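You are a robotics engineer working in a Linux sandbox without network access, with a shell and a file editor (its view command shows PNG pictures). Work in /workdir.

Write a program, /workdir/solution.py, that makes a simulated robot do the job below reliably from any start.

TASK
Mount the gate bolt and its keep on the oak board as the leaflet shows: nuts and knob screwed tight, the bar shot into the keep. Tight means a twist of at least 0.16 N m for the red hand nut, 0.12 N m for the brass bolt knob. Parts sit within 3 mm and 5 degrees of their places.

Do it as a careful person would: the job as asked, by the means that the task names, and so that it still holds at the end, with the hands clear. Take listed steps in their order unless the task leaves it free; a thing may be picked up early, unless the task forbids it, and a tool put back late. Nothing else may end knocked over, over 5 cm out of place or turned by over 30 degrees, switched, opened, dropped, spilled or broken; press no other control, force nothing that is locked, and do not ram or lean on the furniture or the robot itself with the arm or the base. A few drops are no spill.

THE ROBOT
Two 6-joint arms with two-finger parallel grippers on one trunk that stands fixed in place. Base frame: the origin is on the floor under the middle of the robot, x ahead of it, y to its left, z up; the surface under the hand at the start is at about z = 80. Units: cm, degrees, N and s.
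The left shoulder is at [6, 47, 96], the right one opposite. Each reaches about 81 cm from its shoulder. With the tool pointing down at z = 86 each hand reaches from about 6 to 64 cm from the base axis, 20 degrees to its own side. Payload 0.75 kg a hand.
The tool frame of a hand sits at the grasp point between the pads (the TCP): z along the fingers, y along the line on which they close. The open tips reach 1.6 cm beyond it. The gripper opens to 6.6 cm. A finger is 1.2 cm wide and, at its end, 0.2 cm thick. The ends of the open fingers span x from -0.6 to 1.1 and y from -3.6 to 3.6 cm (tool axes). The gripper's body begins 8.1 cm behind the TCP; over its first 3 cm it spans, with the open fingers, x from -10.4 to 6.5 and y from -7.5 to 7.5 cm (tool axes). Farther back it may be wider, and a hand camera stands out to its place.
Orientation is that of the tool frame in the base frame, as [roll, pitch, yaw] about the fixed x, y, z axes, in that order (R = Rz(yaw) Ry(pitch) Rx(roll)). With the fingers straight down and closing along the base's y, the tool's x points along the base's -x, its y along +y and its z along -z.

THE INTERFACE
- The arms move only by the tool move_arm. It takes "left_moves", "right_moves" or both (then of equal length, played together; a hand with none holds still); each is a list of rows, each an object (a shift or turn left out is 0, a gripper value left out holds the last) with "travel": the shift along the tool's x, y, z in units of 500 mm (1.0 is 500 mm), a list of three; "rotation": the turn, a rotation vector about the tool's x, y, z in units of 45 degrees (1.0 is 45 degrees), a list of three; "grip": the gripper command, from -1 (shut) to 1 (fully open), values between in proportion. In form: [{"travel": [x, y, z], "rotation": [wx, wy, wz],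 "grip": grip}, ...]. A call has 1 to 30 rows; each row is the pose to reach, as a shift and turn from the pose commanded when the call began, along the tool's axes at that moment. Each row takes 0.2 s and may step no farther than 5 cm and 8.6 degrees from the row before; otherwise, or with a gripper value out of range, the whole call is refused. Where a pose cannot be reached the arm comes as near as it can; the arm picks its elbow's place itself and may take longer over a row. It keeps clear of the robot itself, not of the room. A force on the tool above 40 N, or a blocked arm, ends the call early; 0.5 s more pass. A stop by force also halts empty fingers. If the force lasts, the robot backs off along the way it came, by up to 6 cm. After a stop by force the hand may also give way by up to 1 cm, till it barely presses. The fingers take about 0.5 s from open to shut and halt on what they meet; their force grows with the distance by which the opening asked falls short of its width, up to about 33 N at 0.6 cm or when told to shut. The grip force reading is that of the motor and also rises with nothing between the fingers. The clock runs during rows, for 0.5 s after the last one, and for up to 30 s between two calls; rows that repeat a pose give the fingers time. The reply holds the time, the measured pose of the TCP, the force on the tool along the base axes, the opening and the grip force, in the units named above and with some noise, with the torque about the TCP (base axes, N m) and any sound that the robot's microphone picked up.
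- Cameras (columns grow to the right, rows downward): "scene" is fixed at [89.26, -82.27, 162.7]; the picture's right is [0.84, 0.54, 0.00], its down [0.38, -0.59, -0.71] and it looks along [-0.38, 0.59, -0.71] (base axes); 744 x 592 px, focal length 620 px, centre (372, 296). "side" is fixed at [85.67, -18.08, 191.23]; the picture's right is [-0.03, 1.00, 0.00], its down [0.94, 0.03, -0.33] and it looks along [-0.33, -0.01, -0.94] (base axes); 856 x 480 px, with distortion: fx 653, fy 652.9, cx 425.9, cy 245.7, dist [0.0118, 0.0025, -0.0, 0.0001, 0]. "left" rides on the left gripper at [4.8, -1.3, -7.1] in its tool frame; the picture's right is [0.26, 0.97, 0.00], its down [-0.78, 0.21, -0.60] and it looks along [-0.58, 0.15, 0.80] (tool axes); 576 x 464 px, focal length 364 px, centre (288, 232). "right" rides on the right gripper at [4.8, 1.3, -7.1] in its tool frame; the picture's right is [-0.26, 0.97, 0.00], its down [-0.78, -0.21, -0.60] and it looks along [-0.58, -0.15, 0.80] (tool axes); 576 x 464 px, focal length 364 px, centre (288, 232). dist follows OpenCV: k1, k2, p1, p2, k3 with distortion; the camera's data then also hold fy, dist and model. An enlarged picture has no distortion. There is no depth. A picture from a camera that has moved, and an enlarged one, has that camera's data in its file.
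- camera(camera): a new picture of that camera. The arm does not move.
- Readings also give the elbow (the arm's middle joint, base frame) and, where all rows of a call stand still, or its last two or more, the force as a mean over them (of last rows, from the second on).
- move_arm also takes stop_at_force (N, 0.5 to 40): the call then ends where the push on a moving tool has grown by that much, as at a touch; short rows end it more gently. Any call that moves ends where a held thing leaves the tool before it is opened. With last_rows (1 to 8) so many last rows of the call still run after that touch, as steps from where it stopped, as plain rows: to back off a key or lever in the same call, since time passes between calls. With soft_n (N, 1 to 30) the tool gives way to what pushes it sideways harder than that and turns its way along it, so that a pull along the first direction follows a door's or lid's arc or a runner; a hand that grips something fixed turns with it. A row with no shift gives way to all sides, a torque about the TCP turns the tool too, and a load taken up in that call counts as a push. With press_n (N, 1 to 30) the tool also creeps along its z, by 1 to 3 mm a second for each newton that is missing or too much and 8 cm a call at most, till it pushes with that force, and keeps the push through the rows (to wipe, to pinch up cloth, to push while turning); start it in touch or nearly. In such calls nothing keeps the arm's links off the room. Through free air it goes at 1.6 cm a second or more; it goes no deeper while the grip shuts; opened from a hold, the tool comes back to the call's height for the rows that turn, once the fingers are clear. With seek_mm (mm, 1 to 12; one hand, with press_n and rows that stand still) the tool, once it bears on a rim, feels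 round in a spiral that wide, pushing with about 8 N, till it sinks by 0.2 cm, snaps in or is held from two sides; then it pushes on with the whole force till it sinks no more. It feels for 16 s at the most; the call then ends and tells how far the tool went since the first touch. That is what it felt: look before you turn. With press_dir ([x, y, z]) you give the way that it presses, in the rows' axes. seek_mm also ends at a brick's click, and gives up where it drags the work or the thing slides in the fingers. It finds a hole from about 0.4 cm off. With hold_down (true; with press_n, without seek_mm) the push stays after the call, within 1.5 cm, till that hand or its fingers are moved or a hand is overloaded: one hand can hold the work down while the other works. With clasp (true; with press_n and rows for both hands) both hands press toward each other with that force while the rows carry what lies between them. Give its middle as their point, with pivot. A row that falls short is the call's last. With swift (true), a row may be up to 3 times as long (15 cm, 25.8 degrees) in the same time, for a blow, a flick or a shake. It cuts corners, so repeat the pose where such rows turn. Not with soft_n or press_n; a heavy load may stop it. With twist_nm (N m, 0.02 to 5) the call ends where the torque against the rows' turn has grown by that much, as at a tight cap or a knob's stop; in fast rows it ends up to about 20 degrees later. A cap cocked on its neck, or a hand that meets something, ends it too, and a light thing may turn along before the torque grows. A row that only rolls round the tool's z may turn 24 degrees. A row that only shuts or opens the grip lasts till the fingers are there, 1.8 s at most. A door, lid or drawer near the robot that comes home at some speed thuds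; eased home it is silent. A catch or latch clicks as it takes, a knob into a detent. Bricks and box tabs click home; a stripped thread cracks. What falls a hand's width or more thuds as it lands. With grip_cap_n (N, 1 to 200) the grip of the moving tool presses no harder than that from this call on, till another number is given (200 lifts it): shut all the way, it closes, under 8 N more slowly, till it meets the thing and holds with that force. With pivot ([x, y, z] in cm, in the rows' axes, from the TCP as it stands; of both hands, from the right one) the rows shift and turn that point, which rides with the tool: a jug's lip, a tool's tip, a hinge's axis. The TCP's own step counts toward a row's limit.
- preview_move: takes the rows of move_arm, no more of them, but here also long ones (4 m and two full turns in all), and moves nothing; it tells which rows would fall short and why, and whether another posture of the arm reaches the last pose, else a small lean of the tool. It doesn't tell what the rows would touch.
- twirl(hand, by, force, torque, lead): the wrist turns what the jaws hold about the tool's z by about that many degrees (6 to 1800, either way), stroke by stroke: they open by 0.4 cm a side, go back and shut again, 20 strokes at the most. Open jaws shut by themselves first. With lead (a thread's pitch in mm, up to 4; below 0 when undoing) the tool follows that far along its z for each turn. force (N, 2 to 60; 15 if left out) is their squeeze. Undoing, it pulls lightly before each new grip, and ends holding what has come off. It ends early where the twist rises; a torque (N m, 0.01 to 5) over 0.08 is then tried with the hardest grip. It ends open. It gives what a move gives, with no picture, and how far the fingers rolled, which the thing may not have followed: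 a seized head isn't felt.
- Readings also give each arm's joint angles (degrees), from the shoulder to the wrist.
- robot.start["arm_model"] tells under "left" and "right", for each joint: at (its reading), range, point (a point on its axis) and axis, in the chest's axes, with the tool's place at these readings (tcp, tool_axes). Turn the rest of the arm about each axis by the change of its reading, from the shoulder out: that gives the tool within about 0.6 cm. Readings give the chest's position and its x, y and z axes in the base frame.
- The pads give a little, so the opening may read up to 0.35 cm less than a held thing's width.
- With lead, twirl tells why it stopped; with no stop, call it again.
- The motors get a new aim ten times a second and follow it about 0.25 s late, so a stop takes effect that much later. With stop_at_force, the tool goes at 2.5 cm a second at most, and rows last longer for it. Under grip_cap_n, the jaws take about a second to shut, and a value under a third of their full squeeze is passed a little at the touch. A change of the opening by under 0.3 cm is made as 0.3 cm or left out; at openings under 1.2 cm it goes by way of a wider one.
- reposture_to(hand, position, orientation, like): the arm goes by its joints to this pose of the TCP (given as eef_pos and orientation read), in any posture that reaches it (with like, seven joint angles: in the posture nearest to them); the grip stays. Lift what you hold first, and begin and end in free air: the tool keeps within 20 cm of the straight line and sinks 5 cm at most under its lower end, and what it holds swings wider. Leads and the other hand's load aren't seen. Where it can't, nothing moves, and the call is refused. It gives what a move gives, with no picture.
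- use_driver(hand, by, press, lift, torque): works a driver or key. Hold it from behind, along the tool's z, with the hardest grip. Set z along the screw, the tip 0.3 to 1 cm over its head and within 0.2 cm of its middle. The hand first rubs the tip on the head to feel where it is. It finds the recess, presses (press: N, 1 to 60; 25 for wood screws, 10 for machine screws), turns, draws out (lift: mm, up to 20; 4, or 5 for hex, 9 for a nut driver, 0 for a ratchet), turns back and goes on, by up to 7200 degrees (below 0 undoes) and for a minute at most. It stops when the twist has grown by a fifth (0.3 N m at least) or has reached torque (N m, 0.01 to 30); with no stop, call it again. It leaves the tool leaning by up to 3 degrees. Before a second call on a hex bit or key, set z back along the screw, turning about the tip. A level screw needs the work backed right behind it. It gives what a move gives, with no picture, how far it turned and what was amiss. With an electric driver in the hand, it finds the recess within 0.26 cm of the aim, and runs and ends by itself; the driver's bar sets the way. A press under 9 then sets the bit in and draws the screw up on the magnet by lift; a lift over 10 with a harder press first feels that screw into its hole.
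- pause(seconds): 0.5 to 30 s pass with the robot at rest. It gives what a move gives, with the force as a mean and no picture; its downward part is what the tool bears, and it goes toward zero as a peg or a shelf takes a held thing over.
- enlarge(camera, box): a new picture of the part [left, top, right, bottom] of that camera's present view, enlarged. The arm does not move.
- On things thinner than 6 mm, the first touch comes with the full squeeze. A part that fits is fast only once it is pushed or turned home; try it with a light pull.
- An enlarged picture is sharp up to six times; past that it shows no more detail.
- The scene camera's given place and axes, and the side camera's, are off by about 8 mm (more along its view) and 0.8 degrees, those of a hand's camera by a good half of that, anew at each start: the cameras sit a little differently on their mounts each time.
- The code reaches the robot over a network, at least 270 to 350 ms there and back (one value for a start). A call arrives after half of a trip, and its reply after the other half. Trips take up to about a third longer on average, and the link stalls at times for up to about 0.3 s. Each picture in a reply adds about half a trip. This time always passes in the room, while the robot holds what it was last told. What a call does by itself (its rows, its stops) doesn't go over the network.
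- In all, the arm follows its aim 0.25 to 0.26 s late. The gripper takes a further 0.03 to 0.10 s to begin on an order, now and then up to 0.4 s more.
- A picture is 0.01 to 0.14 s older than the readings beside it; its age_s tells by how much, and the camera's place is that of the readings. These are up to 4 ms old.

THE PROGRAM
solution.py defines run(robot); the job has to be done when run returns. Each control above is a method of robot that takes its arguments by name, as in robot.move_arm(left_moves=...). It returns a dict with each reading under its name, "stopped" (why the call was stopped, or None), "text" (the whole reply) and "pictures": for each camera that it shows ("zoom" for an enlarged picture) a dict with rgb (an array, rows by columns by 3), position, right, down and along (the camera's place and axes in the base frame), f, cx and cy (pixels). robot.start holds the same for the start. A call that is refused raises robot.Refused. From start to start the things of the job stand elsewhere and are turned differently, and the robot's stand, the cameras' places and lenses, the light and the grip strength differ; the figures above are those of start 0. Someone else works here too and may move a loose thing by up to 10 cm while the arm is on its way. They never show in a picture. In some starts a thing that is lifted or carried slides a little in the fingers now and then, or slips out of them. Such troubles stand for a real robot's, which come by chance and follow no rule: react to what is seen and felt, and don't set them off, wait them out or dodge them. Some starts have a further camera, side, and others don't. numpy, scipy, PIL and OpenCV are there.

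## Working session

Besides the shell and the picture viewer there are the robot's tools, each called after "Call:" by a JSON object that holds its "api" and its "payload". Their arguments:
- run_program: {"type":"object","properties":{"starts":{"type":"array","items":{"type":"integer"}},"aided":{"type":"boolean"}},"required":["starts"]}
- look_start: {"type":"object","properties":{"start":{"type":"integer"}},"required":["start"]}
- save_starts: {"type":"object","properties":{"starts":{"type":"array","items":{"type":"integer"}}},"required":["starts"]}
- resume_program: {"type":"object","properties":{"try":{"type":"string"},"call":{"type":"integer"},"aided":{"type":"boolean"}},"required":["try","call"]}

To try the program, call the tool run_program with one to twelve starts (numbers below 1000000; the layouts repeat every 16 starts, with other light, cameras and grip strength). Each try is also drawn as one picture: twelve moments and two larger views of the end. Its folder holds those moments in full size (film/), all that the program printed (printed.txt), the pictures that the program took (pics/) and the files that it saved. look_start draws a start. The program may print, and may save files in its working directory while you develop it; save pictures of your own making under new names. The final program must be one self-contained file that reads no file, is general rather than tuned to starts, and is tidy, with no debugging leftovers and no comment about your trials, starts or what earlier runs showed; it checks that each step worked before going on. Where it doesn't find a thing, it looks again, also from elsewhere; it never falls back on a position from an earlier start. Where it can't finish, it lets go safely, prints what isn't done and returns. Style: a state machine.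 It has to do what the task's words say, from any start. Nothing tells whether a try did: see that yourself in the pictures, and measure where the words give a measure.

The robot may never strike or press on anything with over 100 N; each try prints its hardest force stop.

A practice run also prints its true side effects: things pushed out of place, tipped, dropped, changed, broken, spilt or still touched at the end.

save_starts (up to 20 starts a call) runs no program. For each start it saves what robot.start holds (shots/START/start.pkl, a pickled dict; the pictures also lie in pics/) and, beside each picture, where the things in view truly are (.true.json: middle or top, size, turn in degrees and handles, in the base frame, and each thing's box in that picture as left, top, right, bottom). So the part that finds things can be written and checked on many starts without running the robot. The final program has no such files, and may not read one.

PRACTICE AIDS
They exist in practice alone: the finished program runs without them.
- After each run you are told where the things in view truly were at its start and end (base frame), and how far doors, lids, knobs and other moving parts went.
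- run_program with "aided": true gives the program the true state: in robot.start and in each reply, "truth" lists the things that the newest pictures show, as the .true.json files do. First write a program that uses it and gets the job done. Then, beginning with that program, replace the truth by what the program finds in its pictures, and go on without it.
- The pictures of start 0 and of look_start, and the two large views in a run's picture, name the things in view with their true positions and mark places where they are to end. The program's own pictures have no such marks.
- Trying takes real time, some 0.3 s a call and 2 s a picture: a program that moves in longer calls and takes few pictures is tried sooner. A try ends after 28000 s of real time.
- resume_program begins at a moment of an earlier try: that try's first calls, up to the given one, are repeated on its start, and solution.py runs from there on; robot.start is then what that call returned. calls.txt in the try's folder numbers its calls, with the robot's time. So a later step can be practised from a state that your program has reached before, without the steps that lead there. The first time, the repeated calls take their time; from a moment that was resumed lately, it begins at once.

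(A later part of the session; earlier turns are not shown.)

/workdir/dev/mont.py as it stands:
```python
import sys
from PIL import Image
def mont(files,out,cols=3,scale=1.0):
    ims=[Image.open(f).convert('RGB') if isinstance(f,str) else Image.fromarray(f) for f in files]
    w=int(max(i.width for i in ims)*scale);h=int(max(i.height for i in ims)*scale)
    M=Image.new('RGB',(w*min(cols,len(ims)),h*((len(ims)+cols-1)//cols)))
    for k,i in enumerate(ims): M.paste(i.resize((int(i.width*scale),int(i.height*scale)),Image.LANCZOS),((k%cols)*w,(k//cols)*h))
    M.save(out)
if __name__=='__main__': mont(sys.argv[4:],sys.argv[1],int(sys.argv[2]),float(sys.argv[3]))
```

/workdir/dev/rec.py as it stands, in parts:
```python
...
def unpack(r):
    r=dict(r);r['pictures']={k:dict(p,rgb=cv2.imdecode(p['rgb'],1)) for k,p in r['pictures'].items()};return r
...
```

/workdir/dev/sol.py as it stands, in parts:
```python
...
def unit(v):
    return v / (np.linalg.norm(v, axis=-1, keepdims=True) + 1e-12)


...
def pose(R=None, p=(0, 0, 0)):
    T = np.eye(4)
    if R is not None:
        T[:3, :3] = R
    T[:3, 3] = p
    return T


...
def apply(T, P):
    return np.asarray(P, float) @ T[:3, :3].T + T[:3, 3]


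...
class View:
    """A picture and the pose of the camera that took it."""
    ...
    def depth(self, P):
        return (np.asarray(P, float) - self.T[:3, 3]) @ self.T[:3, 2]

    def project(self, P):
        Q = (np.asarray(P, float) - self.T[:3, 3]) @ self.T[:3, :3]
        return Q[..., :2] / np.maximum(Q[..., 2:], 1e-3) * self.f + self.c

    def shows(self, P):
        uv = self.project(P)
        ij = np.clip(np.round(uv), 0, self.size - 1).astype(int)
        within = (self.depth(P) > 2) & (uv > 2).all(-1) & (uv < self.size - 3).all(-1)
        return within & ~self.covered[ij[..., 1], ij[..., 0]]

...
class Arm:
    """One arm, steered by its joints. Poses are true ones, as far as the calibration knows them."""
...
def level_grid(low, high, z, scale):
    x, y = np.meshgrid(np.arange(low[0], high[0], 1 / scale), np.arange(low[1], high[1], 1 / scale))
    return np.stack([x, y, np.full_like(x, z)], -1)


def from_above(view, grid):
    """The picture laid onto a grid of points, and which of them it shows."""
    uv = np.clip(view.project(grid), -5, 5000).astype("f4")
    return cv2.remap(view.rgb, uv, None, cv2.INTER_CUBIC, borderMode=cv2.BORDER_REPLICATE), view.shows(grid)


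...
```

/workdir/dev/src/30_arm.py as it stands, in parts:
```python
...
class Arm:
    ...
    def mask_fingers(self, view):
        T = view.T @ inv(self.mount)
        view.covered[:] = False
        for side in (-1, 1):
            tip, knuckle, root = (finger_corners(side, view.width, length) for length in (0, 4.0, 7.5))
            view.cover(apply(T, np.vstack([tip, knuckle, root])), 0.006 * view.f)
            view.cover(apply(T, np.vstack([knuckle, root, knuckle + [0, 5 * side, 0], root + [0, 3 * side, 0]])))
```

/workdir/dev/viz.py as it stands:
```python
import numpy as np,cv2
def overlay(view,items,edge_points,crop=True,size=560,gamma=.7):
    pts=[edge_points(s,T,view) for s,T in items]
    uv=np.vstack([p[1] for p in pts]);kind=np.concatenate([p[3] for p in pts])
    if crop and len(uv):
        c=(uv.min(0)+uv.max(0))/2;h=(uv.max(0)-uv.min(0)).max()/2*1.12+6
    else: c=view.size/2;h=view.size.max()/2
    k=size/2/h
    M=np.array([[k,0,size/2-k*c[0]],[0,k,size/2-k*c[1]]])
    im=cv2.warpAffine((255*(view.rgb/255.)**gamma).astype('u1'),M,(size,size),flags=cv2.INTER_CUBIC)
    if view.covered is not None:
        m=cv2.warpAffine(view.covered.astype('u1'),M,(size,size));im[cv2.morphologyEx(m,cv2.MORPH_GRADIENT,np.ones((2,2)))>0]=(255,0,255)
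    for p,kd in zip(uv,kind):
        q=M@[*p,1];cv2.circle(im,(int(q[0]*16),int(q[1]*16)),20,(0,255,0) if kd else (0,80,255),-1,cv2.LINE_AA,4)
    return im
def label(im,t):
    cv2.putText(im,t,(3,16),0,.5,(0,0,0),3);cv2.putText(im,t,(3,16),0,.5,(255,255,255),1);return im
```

Call:
{"api": "run_program", "payload": {"starts": [32,34,39,40,41,42,43,44,45,46,47], "aided": true}}

```text
start 32: the program ran to its end; ended at 80 s after 50 calls; force stops 0; side effects: none; picture: runs/016_start32/film.png
truly, at the start (base frame, cm): bolt plate middle [40.2, 26.5, 82.7], turned -90.0 degrees; bolt keep middle [30.4, 26.0, 81.9], turned 18.0 degrees; square steel bar middle [50.3, 22.1, 80.6], turned -74.0 degrees; red hand nut middle [32.4, 15.9, 82.3], turned 136.0 degrees; red hand nut middle [37.8, -1.9, 81.4], turned -179.0 degrees; red hand nut middle [43.6, 11.9, 82.3], turned 64.0 degrees; brass bolt knob middle [50.4, 9.4, 81.2], turned 22.0 degrees; oak sample board middle [40.0, -15.0, 82.4], turned -90.0 degrees; gate bolt parts board middle [37.2, 17.5, 80.9], turned -90.0 degrees; twenty-two millimetre spanner middle [53.8, -3.9, 80.4], turned -88.0 degrees; blue padlock shackle middle [62.5, 22.5, 80.6], slid to 0.95 (shut 0.0, open 0.9); blue padlock middle [66.3, 24.2, 80.9], turned -65.0 degrees; small padlock shackle middle [69.6, -13.2, 85.2], slid to 0.8 (shut 0.0, open 0.8); twenty-four millimetre spanner middle [54.6, -31.5, 80.5], turned 91.0 degrees; blue padlock key middle [68.2, 25.1, 80.9], turned -65.0 degrees; small padlock middle [69.6, -13.2, 81.6], turned 145.0 degrees
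truly, at the end (base frame, cm): bolt plate middle [40.2, 26.5, 82.7], turned -90.0 degrees; bolt keep middle [30.4, 26.0, 81.9], turned 18.0 degrees; square steel bar middle [50.3, 22.1, 80.6], turned -74.0 degrees; red hand nut middle [32.4, 15.9, 82.3], turned 136.0 degrees; red hand nut middle [37.8, -1.9, 81.4], turned -179.0 degrees; red hand nut middle [43.6, 11.9, 82.3], turned 64.0 degrees; brass bolt knob middle [50.4, 9.4, 81.2], turned 22.0 degrees; gate bolt leaflet middle [37.7, -52.7, 93.3], turned -93.0 degrees; gate bolt parts board middle [37.2, 17.5, 80.9], turned -90.0 degrees; oak sample board middle [40.0, -15.0, 82.4], turned -90.0 degrees
truly, parts that move: blue padlock shackle slides from 0 (shut) to 9 (open) mm: 9.5 at the start, 9.5 to 9.5 on the way, 9.5 at the end; small padlock shackle slides from 0 (shut) to 8 (open) mm: 8 at the start, 8 to 8 on the way, 8 at the end; big padlock shackle slides from 0 (shut) to 11 (open) mm: 10.5 at the start, 10.5 to 10.5 on the way, 10.5 at the end; vice jaw slides from 0 (shut) to 80 (open) mm: -0 at the start, -0 to -0 on the way, -0 at the end
mount True
mount True
matches [426, 621]

start 34: the program ran to its end; ended at 83 s after 50 calls; force stops 0; side effects: none; picture: runs/016_start34/film.png
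truly, at the start (base frame, cm): bolt plate middle [52.7, 29.1, 82.0], turned -177.0 degrees; bolt keep middle [41.5, 7.3, 81.9], turned -115.0 degrees; square steel bar middle [35.4, 32.2, 81.5], turned 89.0 degrees; red hand nut middle [47.9, 16.7, 82.3], turned -93.0 degrees; red hand nut middle [41.0, 39.5, 81.4], turned -144.0 degrees; red hand nut middle [30.9, 13.3, 81.4], turned -166.0 degrees; brass bolt knob middle [31.0, 4.9, 81.2], turned -115.0 degrees; oak sample board middle [45.0, -10.0, 82.4], turned -90.0 degrees; gate bolt parts board middle [43.0, 19.4, 80.9], turned -93.0 degrees; twenty-two millimetre spanner middle [58.8, 1.1, 80.4], turned -88.0 degrees; twenty-four millimetre spanner middle [59.6, -26.5, 80.5], turned 91.0 degrees
truly, at the end (base frame, cm): bolt plate middle [52.7, 29.1, 82.0], turned -177.0 degrees; bolt keep middle [41.5, 7.3, 81.9], turned -115.0 degrees; square steel bar middle [35.4, 32.2, 81.5], turned 89.0 degrees; red hand nut middle [47.9, 16.7, 82.3], turned -93.0 degrees; red hand nut middle [41.0, 39.5, 81.4], turned -144.0 degrees; red hand nut middle [30.9, 13.3, 81.4], turned -166.0 degrees; brass bolt knob middle [31.0, 4.9, 81.2], turned -115.0 degrees; gate bolt leaflet middle [44.3, -47.1, 93.3], turned -90.0 degrees; gate bolt parts board middle [43.0, 19.4, 80.9], turned -93.0 degrees
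truly, parts that move: small padlock shackle slides from 0 (shut) to 8 (open) mm: 8 at the start, 8 to 8 on the way, 8 at the end; big padlock shackle slides from 0 (shut) to 11 (open) mm: 10.5 at the start, 10.5 to 10.5 on the way, 10.5 at the end; blue padlock shackle slides from 0 (shut) to 9 (open) mm: 9.5 at the start, 9.5 to 9.5 on the way, 9.5 at the end
mount True
mount True
matches [240, 414]

start 39: the program ran to its end; ended at 80 s after 50 calls; force stops 0; side effects: none; picture: runs/016_start39/film.png
truly, at the start (base frame, cm): bolt plate middle [35.0, 29.5, 82.7], turned -90.0 degrees; bolt keep middle [23.6, 8.0, 81.9], turned 7.0 degrees; square steel bar middle [25.2, 35.8, 81.5], turned -109.0 degrees; red hand nut middle [34.6, 17.3, 82.3], turned -102.0 degrees; red hand nut middle [47.6, 30.1, 81.4], turned -139.0 degrees; red hand nut middle [43.7, 23.4, 81.4], turned -146.0 degrees; brass bolt knob middle [22.8, -1.8, 81.2], turned -64.0 degrees; oak sample board middle [35.0, -10.0, 82.4], turned -90.0 degrees; gate bolt parts board middle [32.0, 20.5, 80.9], turned -90.0 degrees; twenty-two millimetre spanner middle [48.8, 1.1, 80.4], turned -88.0 degrees; blue padlock shackle middle [57.5, 27.5, 80.6], slid to 0.95 (shut 0.0, open 0.9); twenty-four millimetre spanner middle [49.6, -26.5, 80.5], turned 91.0 degrees; blue padlock middle [61.3, 29.2, 80.9], turned -65.0 degrees; small padlock shackle middle [64.6, -8.2, 85.2], slid to 0.8 (shut 0.0, open 0.8); vice jaw middle [57.0, 67.0, 87.0], slid to -0.0 (shut 0.0, open 8.0); blue padlock key middle [63.2, 30.1, 80.9], turned -65.0 degrees
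truly, at the end (base frame, cm): bolt plate middle [35.0, 29.5, 82.7], turned -90.0 degrees; bolt keep middle [23.6, 8.0, 81.9], turned 7.0 degrees; square steel bar middle [25.2, 35.8, 81.5], turned -109.0 degrees; red hand nut middle [34.6, 17.3, 82.3], turned -102.0 degrees; red hand nut middle [47.6, 30.1, 81.4], turned -139.0 degrees; red hand nut middle [43.7, 23.4, 81.4], turned -146.0 degrees; brass bolt knob middle [22.8, -1.8, 81.2], turned -64.0 degrees; gate bolt leaflet middle [33.5, -49.6, 93.3], turned -95.0 degrees; gate bolt parts board middle [32.0, 20.5, 80.9], turned -90.0 degrees; oak sample board middle [35.0, -10.0, 82.4], turned -90.0 degrees
truly, parts that move: blue padlock shackle slides from 0 (shut) to 9 (open) mm: 9.5 at the start, 9.5 to 9.5 on the way, 9.5 at the end; small padlock shackle slides from 0 (shut) to 8 (open) mm: 8 at the start, 8 to 8 on the way, 8 at the end; vice jaw slides from 0 (shut) to 80 (open) mm: -0 at the start, -0 to -0 on the way, -0 at the end; big padlock shackle slides from 0 (shut) to 11 (open) mm: 10.5 at the start, 10.5 to 10.5 on the way, 10.5 at the end
mount True
mount True
matches [574, 783]

start 40: the program ran to its end; ended at 80 s after 50 calls; force stops 0; side effects: none; picture: runs/016_start40/film.png
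truly, at the start (base frame, cm): bolt plate middle [56.2, 22.5, 82.0], turned 32.0 degrees; bolt keep middle [39.1, -16.8, 81.0], turned 44.0 degrees; square steel bar middle [39.3, 13.7, 81.8], turned 55.0 degrees; red hand nut middle [52.8, 10.3, 82.3], turned -126.0 degrees; red hand nut middle [53.4, -11.6, 81.4], turned -100.0 degrees; red hand nut middle [59.9, -22.8, 81.4], turned -132.0 degrees; brass bolt knob middle [36.5, -1.3, 81.2], turned 115.0 degrees; gate bolt parts board middle [47.5, 6.3, 80.9], turned -89.0 degrees; oak sample board middle [50.0, -25.0, 82.4], turned -90.0 degrees; blue padlock shackle middle [72.5, 12.5, 80.6], slid to 0.95 (shut 0.0, open 0.9)
truly, at the end (base frame, cm): bolt plate middle [56.2, 22.5, 82.0], turned 32.0 degrees; bolt keep middle [39.1, -16.8, 81.0], turned 44.0 degrees; square steel bar middle [39.3, 13.7, 81.8], turned 55.0 degrees; red hand nut middle [52.8, 10.3, 82.3], turned -126.0 degrees; red hand nut middle [53.4, -11.6, 81.4], turned -100.0 degrees; red hand nut middle [59.9, -22.8, 81.4], turned -132.0 degrees; brass bolt knob middle [36.5, -1.3, 81.2], turned 115.0 degrees
truly, parts that move: blue padlock shackle slides from 0 (shut) to 9 (open) mm: 9.5 at the start, 9.5 to 9.5 on the way, 9.5 at the end; small padlock shackle slides from 0 (shut) to 8 (open) mm: 8 at the start, 8 to 8 on the way, 8 at the end; vice jaw slides from 0 (shut) to 80 (open) mm: -0 at the start, -0 to -0 on the way, -0 at the end
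mount True
mount True
matches [200, 439]

start 41: the program ran to its end; ended at 84 s after 50 calls; force stops 0; side effects: none; picture: runs/016_start41/film.png
truly, at the start (base frame, cm): bolt plate middle [44.4, 26.9, 81.6], turned -146.0 degrees; bolt keep middle [26.8, -1.8, 81.7], turned -177.0 degrees; square steel bar middle [21.5, 30.2, 81.2], turned 107.0 degrees; red hand nut middle [26.2, 13.4, 82.3], turned 170.0 degrees; red hand nut middle [54.5, 0.1, 81.4], turned 0.0 degrees; red hand nut middle [33.4, 4.4, 82.3], turned 149.0 degrees; brass bolt knob middle [22.6, 8.2, 81.4], turned 177.0 degrees; oak sample board middle [35.0, -15.0, 82.4], turned -90.0 degrees; twenty-two millimetre spanner middle [48.8, -3.9, 80.4], turned -88.0 degrees; gate bolt parts board middle [32.0, 15.5, 80.9], turned -90.0 degrees; small padlock shackle middle [64.6, -13.2, 85.2], slid to 0.8 (shut 0.0, open 0.8); blue padlock shackle middle [57.5, 22.5, 80.6], slid to 0.95 (shut 0.0, open 0.9); small padlock middle [64.6, -13.2, 81.6], turned 145.0 degrees; twenty-four millimetre spanner middle [49.6, -31.5, 80.5], turned 91.0 degrees; blue padlock middle [61.3, 24.2, 80.9], turned -65.0 degrees; blue padlock key middle [63.2, 25.1, 80.9], turned -65.0 degrees
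truly, at the end (base frame, cm): bolt plate middle [44.4, 26.9, 81.6], turned -146.0 degrees; bolt keep middle [26.8, -1.8, 81.7], turned -177.0 degrees; square steel bar middle [21.5, 30.2, 81.2], turned 107.0 degrees; red hand nut middle [26.2, 13.4, 82.3], turned 170.0 degrees; red hand nut middle [54.5, 0.1, 81.4], turned 0.0 degrees; red hand nut middle [33.4, 4.4, 82.3], turned 149.0 degrees; brass bolt knob middle [22.6, 8.2, 81.4], turned 177.0 degrees; gate bolt parts board middle [32.0, 15.5, 80.9], turned -90.0 degrees; oak sample board middle [35.0, -15.0, 82.4], turned -90.0 degrees; gate bolt leaflet middle [33.6, -55.9, 93.3], turned -93.0 degrees
truly, parts that move: small padlock shackle slides from 0 (shut) to 8 (open) mm: 8 at the start, 8 to 8 on the way, 8 at the end; blue padlock shackle slides from 0 (shut) to 9 (open) mm: 9.5 at the start, 9.5 to 9.5 on the way, 9.5 at the end; big padlock shackle slides from 0 (shut) to 11 (open) mm: 10.5 at the start, 10.5 to 10.5 on the way, 10.5 at the end; vice jaw slides from 0 (shut) to 80 (open) mm: -0 at the start, -0 to -0 on the way, -0 at the end
mount True
mount True
matches [497, 677]

start 42: the program ran to its end; ended at 81 s after 50 calls; force stops 0; side effects: none; picture: runs/016_start42/film.png
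truly, at the start (base frame, cm): bolt plate middle [36.2, 30.9, 82.2], turned 27.0 degrees; bolt keep middle [50.1, 3.2, 81.5], turned -113.0 degrees; square steel bar middle [27.0, 22.5, 82.3], turned -90.0 degrees; red hand nut middle [37.7, 11.6, 82.3], turned 109.0 degrees; red hand nut middle [54.1, 14.8, 81.4], turned 117.0 degrees; red hand nut middle [22.6, 25.8, 81.4], turned -85.0 degrees; brass bolt knob middle [44.3, 9.0, 81.2], turned 147.0 degrees; oak sample board middle [35.0, -15.0, 82.4], turned -90.0 degrees; gate bolt parts board middle [32.0, 15.5, 80.9], turned -90.0 degrees; twenty-two millimetre spanner middle [52.3, -0.9, 80.4], turned -92.0 degrees; blue padlock shackle middle [57.5, 22.5, 80.6], slid to 0.95 (shut 0.0, open 0.9); blue padlock middle [61.3, 24.2, 80.9], turned -65.0 degrees; blue padlock key middle [63.2, 25.1, 80.9], turned -65.0 degrees; small padlock shackle middle [64.6, -13.2, 85.2], slid to 0.8 (shut 0.0, open 0.8)
truly, at the end (base frame, cm): bolt plate middle [36.2, 30.9, 82.2], turned 27.0 degrees; bolt keep middle [50.1, 3.2, 81.5], turned -113.0 degrees; square steel bar middle [27.0, 22.5, 82.3], turned -90.0 degrees; red hand nut middle [37.7, 11.6, 82.3], turned 109.0 degrees; red hand nut middle [54.1, 14.8, 81.4], turned 117.0 degrees; red hand nut middle [22.6, 25.8, 81.4], turned -85.0 degrees; brass bolt knob middle [44.3, 9.0, 81.2], turned 147.0 degrees; gate bolt leaflet middle [32.7, -52.5, 93.3], turned -94.0 degrees; gate bolt parts board middle [32.0, 15.5, 80.9], turned -90.0 degrees; oak sample board middle [35.0, -15.0, 82.4], turned -90.0 degrees
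truly, parts that move: blue padlock shackle slides from 0 (shut) to 9 (open) mm: 9.5 at the start, 9.5 to 9.5 on the way, 9.5 at the end; small padlock shackle slides from 0 (shut) to 8 (open) mm: 8 at the start, 8 to 8 on the way, 8 at the end; big padlock shackle slides from 0 (shut) to 11 (open) mm: 10.5 at the start, 10.5 to 10.5 on the way, 10.5 at the end; vice jaw slides from 0 (shut) to 80 (open) mm: -0 at the start, -0 to -0 on the way, -0 at the end
mount True
mount True
matches [471, 632]

start 43: the program ran to its end; ended at 82 s after 50 calls; force stops 0; side effects: none; picture: runs/016_start43/film.png
truly, at the start (base frame, cm): bolt plate middle [41.5, 26.4, 82.2], turned 79.0 degrees; bolt keep middle [27.6, 7.3, 81.7], turned 130.0 degrees; square steel bar middle [26.7, 24.3, 80.6], turned 96.0 degrees; red hand nut middle [35.5, 14.8, 82.3], turned -171.0 degrees; red hand nut middle [58.4, 9.7, 81.4], turned -116.0 degrees; red hand nut middle [53.1, -3.1, 82.1], turned 68.0 degrees; brass bolt knob middle [48.6, 8.9, 81.2], turned -31.0 degrees; oak sample board middle [40.0, -20.0, 82.4], turned -90.0 degrees; gate bolt parts board middle [37.0, 10.5, 80.9], turned -90.0 degrees; twenty-two millimetre spanner middle [53.8, -8.9, 80.4], turned -88.0 degrees; blue padlock shackle middle [62.5, 17.5, 80.6], slid to 0.95 (shut 0.0, open 0.9); blue padlock middle [66.3, 19.2, 80.9], turned -65.0 degrees; vice jaw middle [62.0, 57.0, 87.0], slid to -0.0 (shut 0.0, open 8.0); blue padlock key middle [68.2, 20.1, 80.9], turned -65.0 degrees; small padlock shackle middle [69.6, -18.2, 85.2], slid to 0.8 (shut 0.0, open 0.8); twenty-four millimetre spanner middle [54.6, -36.5, 80.5], turned 91.0 degrees
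truly, at the end (base frame, cm): bolt plate middle [41.5, 26.4, 82.2], turned 79.0 degrees; bolt keep middle [27.6, 7.3, 81.7], turned 130.0 degrees; square steel bar middle [26.7, 24.3, 80.6], turned 96.0 degrees; red hand nut middle [35.5, 14.8, 82.3], turned -171.0 degrees; red hand nut middle [58.4, 9.7, 81.4], turned -116.0 degrees; red hand nut middle [53.1, -3.1, 82.1], turned 68.0 degrees; brass bolt knob middle [48.6, 8.9, 81.2], turned -31.0 degrees; oak sample board middle [40.0, -20.0, 82.4], turned -90.0 degrees; gate bolt parts board middle [37.0, 10.5, 80.9], turned -90.0 degrees
truly, parts that move: blue padlock shackle slides from 0 (shut) to 9 (open) mm: 9.5 at the start, 9.5 to 9.5 on the way, 9.5 at the end; vice jaw slides from 0 (shut) to 80 (open) mm: -0 at the start, -0 to -0 on the way, -0 at the end; small padlock shackle slides from 0 (shut) to 8 (open) mm: 8 at the start, 8 to 8 on the way, 8 at the end; big padlock shackle slides from 0 (shut) to 11 (open) mm: 10.5 at the start, 10.5 to 10.5 on the way, 10.5 at the end
mount True
mount True
matches [503, 796]

start 44: the program ran to its end; ended at 80 s after 50 calls; force stops 0; side effects: none; picture: runs/016_start44/film.png
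truly, at the start (base frame, cm): bolt plate middle [54.4, 22.5, 81.5], turned -76.0 degrees; bolt keep middle [34.7, -4.7, 81.0], turned -179.0 degrees; square steel bar middle [53.7, 3.3, 80.6], turned 92.0 degrees; red hand nut middle [40.8, 22.4, 82.3], turned -77.0 degrees; red hand nut middle [31.7, 30.5, 81.4], turned 176.0 degrees; red hand nut middle [39.3, 27.1, 82.3], turned 121.0 degrees; brass bolt knob middle [31.5, 17.7, 81.2], turned -169.0 degrees; oak sample board middle [45.0, -10.0, 82.4], turned -90.0 degrees; gate bolt parts board middle [42.0, 20.5, 80.9], turned -90.0 degrees; twenty-two millimetre spanner middle [58.8, 1.1, 80.4], turned -88.0 degrees; twenty-four millimetre spanner middle [59.6, -26.5, 80.5], turned 91.0 degrees; gate bolt leaflet middle [42.1, -44.0, 93.3], turned -94.0 degrees; small padlock shackle middle [74.6, -8.2, 85.2], slid to 0.8 (shut 0.0, open 0.8); small padlock middle [74.6, -8.2, 81.6], turned 145.0 degrees
truly, at the end (base frame, cm): bolt plate middle [54.4, 22.5, 81.5], turned -76.0 degrees; bolt keep middle [34.7, -4.7, 81.0], turned -179.0 degrees; square steel bar middle [53.7, 3.3, 80.6], turned 92.0 degrees; red hand nut middle [40.8, 22.4, 82.3], turned -77.0 degrees; red hand nut middle [31.7, 30.5, 81.4], turned 176.0 degrees; red hand nut middle [39.3, 27.1, 82.3], turned 121.0 degrees; brass bolt knob middle [31.5, 17.7, 81.2], turned -169.0 degrees; gate bolt leaflet middle [42.1, -44.0, 93.3], turned -94.0 degrees; gate bolt parts board middle [42.0, 20.5, 80.9], turned -90.0 degrees
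truly, parts that move: small padlock shackle slides from 0 (shut) to 8 (open) mm: 8 at the start, 8 to 8 on the way, 8 at the end; big padlock shackle slides from 0 (shut) to 11 (open) mm: 10.5 at the start, 10.5 to 10.5 on the way, 10.5 at the end; blue padlock shackle slides from 0 (shut) to 9 (open) mm: 9.5 at the start, 9.5 to 9.5 on the way, 9.5 at the end
mount True
mount True
matches [238, 339]

start 45: the program ran to its end; ended at 84 s after 50 calls; force stops 0; side effects: none; picture: runs/016_start45/film.png
truly, at the start (base frame, cm): bolt plate middle [50.6, 18.9, 82.4], turned 95.0 degrees; bolt keep middle [37.0, -7.2, 81.9], turned -136.0 degrees; square steel bar middle [35.6, 22.6, 81.5], turned 68.0 degrees; red hand nut middle [42.6, 6.5, 82.3], turned 7.0 degrees; red hand nut middle [42.6, -9.1, 82.3], turned 89.0 degrees; red hand nut middle [30.8, -1.8, 81.4], turned -3.0 degrees; brass bolt knob middle [34.5, 4.5, 81.2], turned 20.0 degrees; gate bolt parts board middle [44.0, 7.3, 80.9], turned -90.0 degrees; oak sample board middle [45.0, -25.0, 82.4], turned -90.0 degrees; twenty-two millimetre spanner middle [58.8, -13.9, 80.4], turned -88.0 degrees; blue padlock shackle middle [67.5, 12.5, 80.6], slid to 0.95 (shut 0.0, open 0.9); blue padlock middle [71.3, 14.2, 80.9], turned -65.0 degrees
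truly, at the end (base frame, cm): bolt plate middle [50.6, 18.9, 82.4], turned 95.0 degrees; bolt keep middle [37.0, -7.2, 81.9], turned -136.0 degrees; square steel bar middle [35.6, 22.6, 81.5], turned 68.0 degrees; red hand nut middle [42.6, 6.5, 82.3], turned 7.0 degrees; red hand nut middle [42.6, -9.1, 82.3], turned 89.0 degrees; red hand nut middle [30.8, -1.8, 81.4], turned -3.0 degrees; brass bolt knob middle [34.5, 4.5, 81.2], turned 20.0 degrees; oak sample board middle [45.0, -25.0, 82.4], turned -90.0 degrees
truly, parts that move: blue padlock shackle slides from 0 (shut) to 9 (open) mm: 9.5 at the start, 9.5 to 9.5 on the way, 9.5 at the end; small padlock shackle slides from 0 (shut) to 8 (open) mm: 8 at the start, 8 to 8 on the way, 8 at the end; vice jaw slides from 0 (shut) to 80 (open) mm: -0 at the start, -0 to -0 on the way, -0 at the end; vice screw bar turns from 0 (shut) to 200 (open) degrees: -0 at the start, -0 to -0 on the way, -0 at the end
mount True
mount True
matches [363, 590]

start 46: the program ran to its end; ended at 78 s after 50 calls; force stops 0; side effects: none; picture: runs/016_start46/film.png
truly, at the start (base frame, cm): bolt plate middle [48.4, 21.7, 81.8], turned 152.0 degrees; bolt keep middle [58.1, -13.1, 81.4], turned -35.0 degrees; square steel bar middle [49.6, 1.9, 81.5], turned 91.0 degrees; red hand nut middle [42.8, 1.3, 82.3], turned -112.0 degrees; red hand nut middle [36.9, 12.6, 82.3], turned 26.0 degrees; red hand nut middle [58.6, -1.6, 81.4], turned -147.0 degrees; brass bolt knob middle [32.0, -9.3, 81.4], turned -178.0 degrees; gate bolt parts board middle [41.2, 4.1, 80.9], turned -89.0 degrees; oak sample board middle [45.0, -30.0, 82.4], turned -90.0 degrees
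truly, at the end (base frame, cm): bolt plate middle [48.4, 21.7, 81.8], turned 152.0 degrees; bolt keep middle [58.1, -13.1, 81.4], turned -35.0 degrees; square steel bar middle [49.6, 1.9, 81.5], turned 91.0 degrees; red hand nut middle [42.8, 1.3, 82.3], turned -112.0 degrees; red hand nut middle [36.9, 12.6, 82.3], turned 26.0 degrees; red hand nut middle [58.6, -1.6, 81.4], turned -147.0 degrees; brass bolt knob middle [32.0, -9.3, 81.4], turned -178.0 degrees; oak sample board middle [45.0, -30.0, 82.4], turned -90.0 degrees
truly, parts that move: blue padlock shackle slides from 0 (shut) to 9 (open) mm: 9.5 at the start, 9.5 to 9.5 on the way, 9.5 at the end; small padlock shackle slides from 0 (shut) to 8 (open) mm: 8 at the start, 8 to 8 on the way, 8 at the end; vice jaw slides from 0 (shut) to 80 (open) mm: -0 at the start, -0 to -0 on the way, -0 at the end; vice screw bar turns from 0 (shut) to 200 (open) degrees: -0 at the start, -0 to -0 on the way, -0 at the end
mount True
mount True
matches [263, 588]

start 47: the program ran to its end; ended at 80 s after 50 calls; force stops 0; side effects: none; picture: runs/016_start47/film.png
truly, at the start (base frame, cm): bolt plate middle [41.9, 28.5, 82.6], turned 41.0 degrees; bolt keep middle [32.7, 2.7, 81.9], turned -149.0 degrees; square steel bar middle [29.6, 30.6, 81.5], turned 72.0 degrees; red hand nut middle [40.5, 12.7, 82.3], turned -91.0 degrees; red hand nut middle [59.7, 11.4, 81.4], turned 92.0 degrees; red hand nut middle [43.5, 5.3, 82.3], turned -158.0 degrees; brass bolt knob middle [47.7, 20.1, 81.0], turned 1.0 degrees; oak sample board middle [40.0, -15.0, 82.4], turned -90.0 degrees; gate bolt parts board middle [35.6, 15.3, 80.9], turned -91.0 degrees; twenty-two millimetre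 spanner middle [53.8, -3.9, 80.4], turned -88.0 degrees; blue padlock shackle middle [62.5, 22.5, 80.6], slid to 0.95 (shut 0.0, open 0.9); blue padlock middle [66.3, 24.2, 80.9], turned -65.0 degrees
truly, at the end (base frame, cm): bolt plate middle [41.9, 28.5, 82.6], turned 41.0 degrees; bolt keep middle [32.7, 2.7, 81.9], turned -149.0 degrees; square steel bar middle [29.6, 30.6, 81.5], turned 72.0 degrees; red hand nut middle [40.5, 12.7, 82.3], turned -91.0 degrees; red hand nut middle [59.7, 11.4, 81.4], turned 92.0 degrees; red hand nut middle [43.5, 5.3, 82.3], turned -158.0 degrees; brass bolt knob middle [47.7, 20.1, 81.0], turned 1.0 degrees; gate bolt parts board middle [35.6, 15.3, 80.9], turned -91.0 degrees; gate bolt leaflet middle [37.2, -57.1, 93.3], turned -90.0 degrees; oak sample board middle [40.0, -15.0, 82.4], turned -90.0 degrees
truly, parts that move: blue padlock shackle slides from 0 (shut) to 9 (open) mm: 9.5 at the start, 9.5 to 9.5 on the way, 9.5 at the end; small padlock shackle slides from 0 (shut) to 8 (open) mm: 8 at the start, 8 to 8 on the way, 8 at the end; big padlock shackle slides from 0 (shut) to 11 (open) mm: 10.5 at the start, 10.5 to 10.5 on the way, 10.5 at the end; vice jaw slides from 0 (shut) to 80 (open) mm: -0 at the start, -0 to -0 on the way, -0 at the end
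mount True
mount True
matches [335, 436]
```

```bash
cd /workdir && cat > dev/data.py <<'E'
from expl import *
import glob
from mont import mont
from viz import *
def load(k):
    d=sorted(glob.glob(f'/workdir/runs/01[56]_start{32+k}/cal.pkl'))[-1][:-8]
    L=pickle.load(open(d+'/log.pkl','rb'));C=pickle.load(open(d+'/cal.pkl','rb'))
    class Rb:start=unpack(L[0][2])
    arms={s:Arm(Rb,s) for s in('right','left')}
    for a,o,m in zip(arms.values(),C['off'],C['mount']):a.offsets,a.mount=o,m
    pics=[list(unpack(r)['pictures'].values())[0] for n,kw,r,t in L if n=='camera' and t=='survey']
    views=[]
    for p,(T,side,w) in zip(pics,C['views']):
        v=View(p);v.T,v.arm,v.width=T,arms[side],w;v.arm.mask_fingers(v);views.append(v)
    TR={}
    for n,kw,r,t in L:
        seen=r.get('truth') or []
        for nm in {t['name'] for t in seen}:
            l=[t for t in seen if t['name']==nm]
            if len(l)>=len(TR.get(nm,[])):TR[nm]=l
    scene=[View(list(unpack(r)['pictures'].values())[0]) for n,kw,r,t in L if t=='scene']
    return arms,views,TR,scene
E
cat > /tmp/m.py <<'E'
import sys;sys.path.insert(0,'/workdir/dev')
from data import *
ims=[]
for k in map(int,sys.argv[1:]):
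    arms,views,TR,scene=load(k)
    g=level_grid((14,-50),(68,48),81.2,8);best=np.zeros(g.shape[:2]);im=np.zeros(g.shape,'u1')
    for v in views:
        i,s=from_above(v,g);w=s*unit(v.T[:3,3]-g)[...,2];m=w>best;im[m]=i[m];best[m]=w[m]
    ims.append(label(im,str(k)))
mont(ims,'/tmp/a.png',4,1)
E
python /tmp/m.py 0 2 4 7 8 9 11 14
```

```text
(no output)
```

View /tmp/a.png

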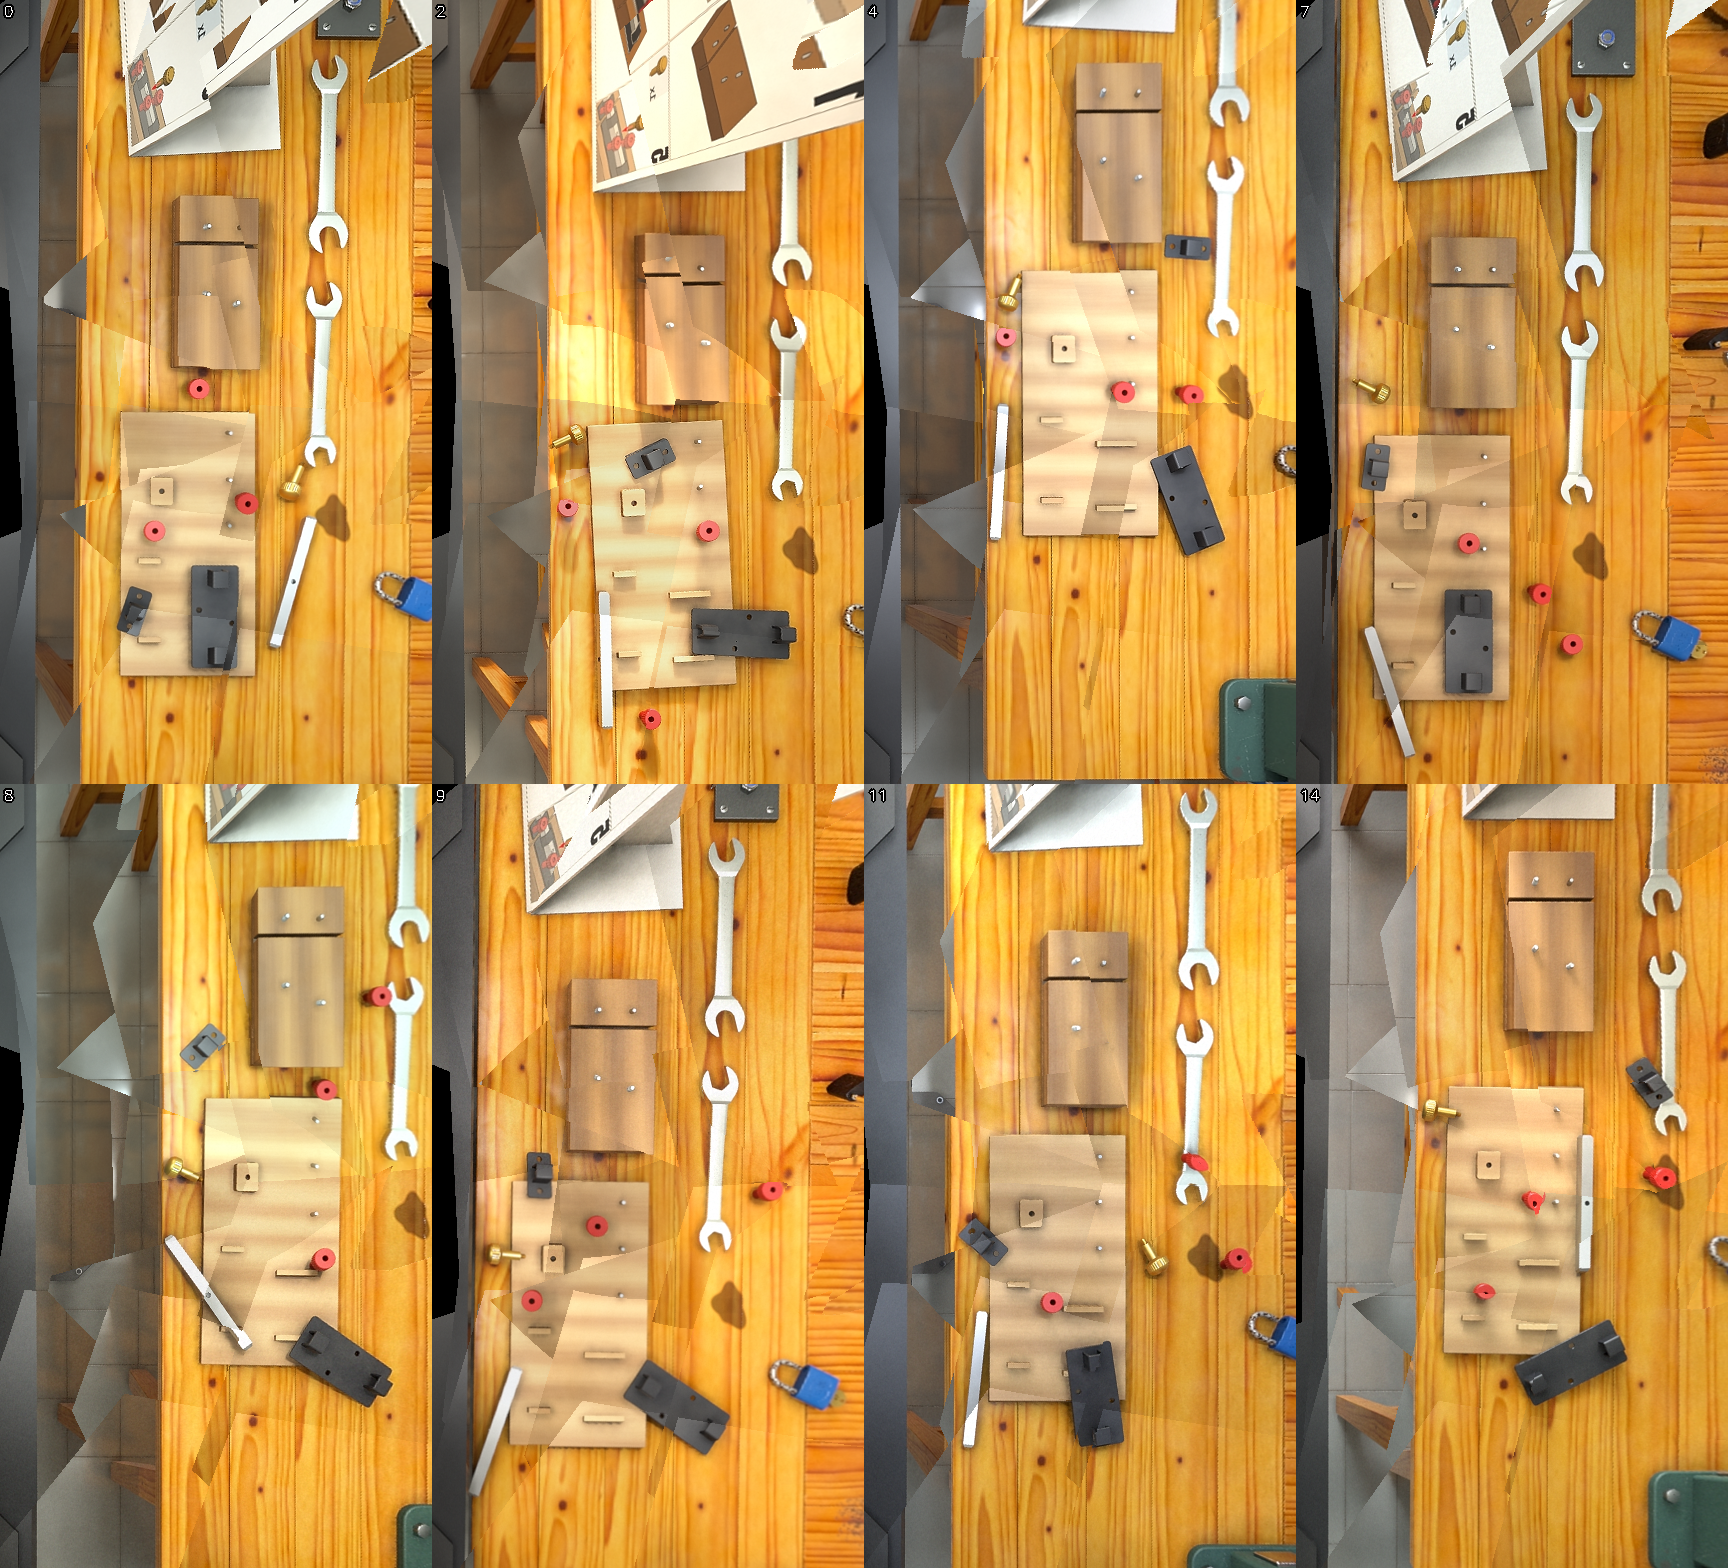

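```bash
cd /workdir && cat > /tmp/c.py <<'E'
import sys;sys.path.insert(0,'/workdir/dev')
from data import *
S={}
def add(n,c):S.setdefault(n,[]).append(c)
crops=[]
for k in range(16):
    arms,views,TR,scene=load(k)
    print(k,[(n[-5:],[(t['tilt']) for t in TR[n]]) for n in('bolt plate','bolt keep','square steel bar','red hand nut','brass bolt knob')],TR['brass bolt knob'][0]['size'],TR['gate bolt parts board'][0]['size'])
    c=np.array(TR['brass bolt knob'][0]['centre'])
    vs=sorted([v for v in views if v.shows(c+np.array([[2,2,0],[-2,-2,0],[2,-2,0],[-2,2,0]])).all()],key=lambda v:v.depth(c))[:3]
    for v in vs:crops.append(from_above(v,level_grid(c[:2]-4,c[:2]+4,81.2,14)[:112,:112])[0])
    for v in views:
        g=level_grid((25,-40),(60,40),80,2);im,s=from_above(v,g);px=im[s].astype(float);px=px[px[:,0]-px[:,2]>50]
        if len(px)<100:continue
        add('table',np.median(px,0))
        for n,t in(('oak',TR['oak sample board'][0]),('bar',TR['square steel bar'][0]),('plate',TR['bolt plate'][0]),('parts',TR['gate bolt parts board'][0])):
            P=np.array(t['centre'])+rot(t['yaw']*Z)@[2.5,0,{'oak':1.1,'bar':.65,'plate':-.7,'parts':0}[n]]
            if v.shows(P) and unit(v.T[:3,3]-P)[2]>.7:u=v.project(P).round().astype(int);add(n,v.rgb[u[1],u[0]].astype(float))
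for n,l in S.items():
    l=np.array(l);print(n,np.percentile(l,[2,50,98],axis=0).ravel(),'G/R',np.percentile(l[:,1]/l[:,0],[2,50,98]),'B/R',np.percentile(l[:,2]/l[:,0],[2,50,98]))
mont(crops,'/tmp/a.png',12,1.2)
E
python /tmp/c.py
```

```text
0 [('plate', [0]), (' keep', [0]), ('l bar', [0]), ('d nut', [0, 0, 0]), (' knob', [90])] [2.5, 2.5, 4.8] [33.0, 17.0, 1.8]
1 [('plate', [0]), (' keep', [23]), ('l bar', [0]), ('d nut', [0, 0, 0]), (' knob', [90])] [2.5, 2.5, 4.8] [33.0, 17.0, 1.8]
2 [('plate', [9]), (' keep', [0]), ('l bar', [90]), ('d nut', [0, 0, 0]), (' knob', [90])] [2.5, 2.5, 4.8] [33.0, 17.0, 1.8]
3 [('plate', [11]), (' keep', [13]), ('l bar', [0]), ('d nut', [0, 0, 0]), (' knob', [90])] [2.5, 2.5, 4.8] [33.0, 17.0, 1.8]
4 [('plate', [6]), (' keep', [0]), ('l bar', [90]), ('d nut', [0, 0, 0]), (' knob', [90])] [2.5, 2.5, 4.8] [33.0, 17.0, 1.8]
5 [('plate', [14]), (' keep', [0]), ('l bar', [11]), ('d nut', [0, 0, 0]), (' knob', [90])] [2.5, 2.5, 4.8] [33.0, 17.0, 1.8]
6 [('plate', [14]), (' keep', [0]), ('l bar', [0]), ('d nut', [0, 0, 0]), (' knob', [90])] [2.5, 2.5, 4.8] [33.0, 17.0, 1.8]
7 [('plate', [0]), (' keep', [0]), ('l bar', [90]), ('d nut', [0, 0, 0]), (' knob', [90])] [2.5, 2.5, 4.8] [33.0, 17.0, 1.8]
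8 [('plate', [9]), (' keep', [0]), ('l bar', [8]), ('d nut', [0, 0, 0]), (' knob', [90])] [2.5, 2.5, 4.8] [33.0, 17.0, 1.8]
9 [('plate', [5]), (' keep', [15]), ('l bar', [101]), ('d nut', [0, 0, 0]), (' knob', [94])] [2.5, 2.5, 4.8] [33.0, 17.0, 1.8]
10 [('plate', [14]), (' keep', [9]), ('l bar', [0]), ('d nut', [0, 0, 0]), (' knob', [90])] [2.5, 2.5, 4.8] [33.0, 17.0, 1.8]
11 [('plate', [11]), (' keep', [14]), ('l bar', [90]), ('d nut', [0, 0, 0]), (' knob', [90])] [2.5, 2.5, 4.8] [33.0, 17.0, 1.8]
12 [('plate', [6]), (' keep', [0]), ('l bar', [0]), ('d nut', [0, 0, 0]), (' knob', [90])] [2.5, 2.5, 4.8] [33.0, 17.0, 1.8]
13 [('plate', [15]), (' keep', [0]), ('l bar', [0]), ('d nut', [0, 0, 0]), (' knob', [90])] [2.5, 2.5, 4.8] [33.0, 17.0, 1.8]
14 [('plate', [8]), (' keep', [10]), ('l bar', [0]), ('d nut', [0, 0, 0]), (' knob', [94])] [2.5, 2.5, 4.8] [33.0, 17.0, 1.8]
15 [('plate', [14]), (' keep', [0]), ('l bar', [0]), ('d nut', [0, 0, 0]), (' knob', [75])] [2.5, 2.5, 4.8] [33.0, 17.0, 1.8]
table [160.1 109.1  36.  215.  154.   57.  253.9 194.9 116. ] G/R [0.65 0.71 0.8 ] B/R [0.2  0.26 0.48]
oak [125.4  96.   69.  187.  146.  102.  233.4 189.8 136.4] G/R [0.74 0.77 0.84] B/R [0.49 0.54 0.61]
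bar [132.   108.52  42.08 196.   195.   194.   255.   255.   255.  ] G/R [0.69 1.   1.04] B/R [0.27 0.97 1.05]
plate [43.88 43.88 44.76 64.   62.   63.   90.96 92.2  98.36] G/R [0.93 1.   1.06] B/R [0.91 1.01 1.16]
parts [145.6   73.52  50.6  217.   170.   119.   255.   231.08 172.08] G/R [0.38 0.8  0.91] B/R [0.31 0.56 0.68]
```

View /tmp/a.png

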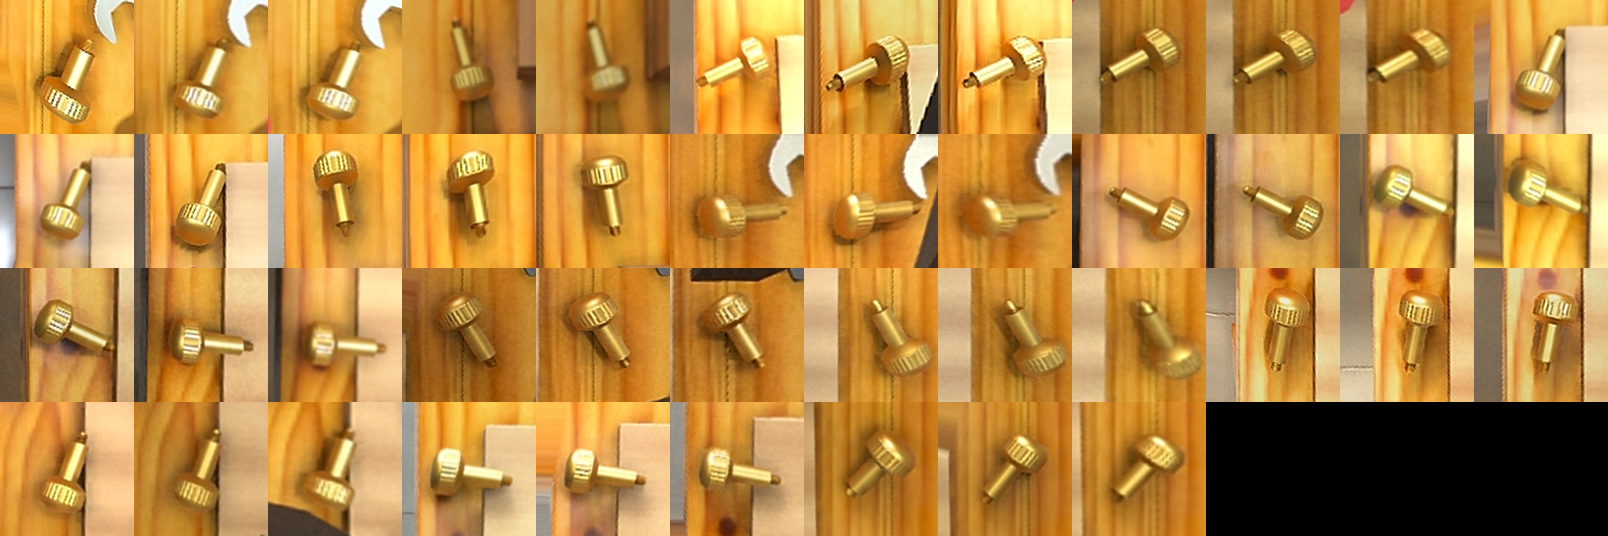

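```bash
cd /workdir && cat > /tmp/p.py <<'E'
import sys;sys.path.insert(0,'/workdir/dev')
from data import *
ims=[]
for k in (4,14):
    arms,views,TR,scene=load(k)
    t=TR['gate bolt parts board'][0];B=pose(rot(t['yaw']*Z),t['centre'])
    g=apply(B,level_grid((-18,-10),(18,10),.8,20));best=np.zeros(g.shape[:2]);im=np.zeros(g.shape,'u1')
    for v in views:
        i,s=from_above(v,g);w=s*unit(v.T[:3,3]-g)[...,2];m=w>best;im[m]=i[m];best[m]=w[m]
    for x in range(-15,16,5):cv2.line(im,((x+18)*20,0),((x+18)*20,400),(0,0,255),1)
    for y in range(-5,6,5):cv2.line(im,(0,(y+10)*20),(720,(y+10)*20),(0,0,255),1)
    ims.append(im)
arms,views,TR,scene=load(12);print(TR['gate bolt leaflet'])
ims+=[views[0].rgb,views[3].rgb,scene[1].rgb,views[5].rgb]
mont(ims,'/tmp/a.png',2,1)
print(arms['right'].chain.points,arms['right'].chain.tool[:3,3])
E
python /tmp/p.py
```

```text
[{'name': 'gate bolt leaflet', 'centre': [42.1, -44.0, 93.3], 'size': [42.0, 19.3, 26.5], 'yaw': -94.0, 'tilt': 0, 'foot_top_z': [80.0, 106.5]}]
[[  6.   -47.01  91.19]
 [  6.   -47.01  95.99]
 [ 18.62 -28.43 116.76]
 [ 29.68 -12.18 120.4 ]
 [ 35.2   -4.04 122.22]
 [ 40.99   4.48 124.12]] [ 46.24  12.2  125.86]
```

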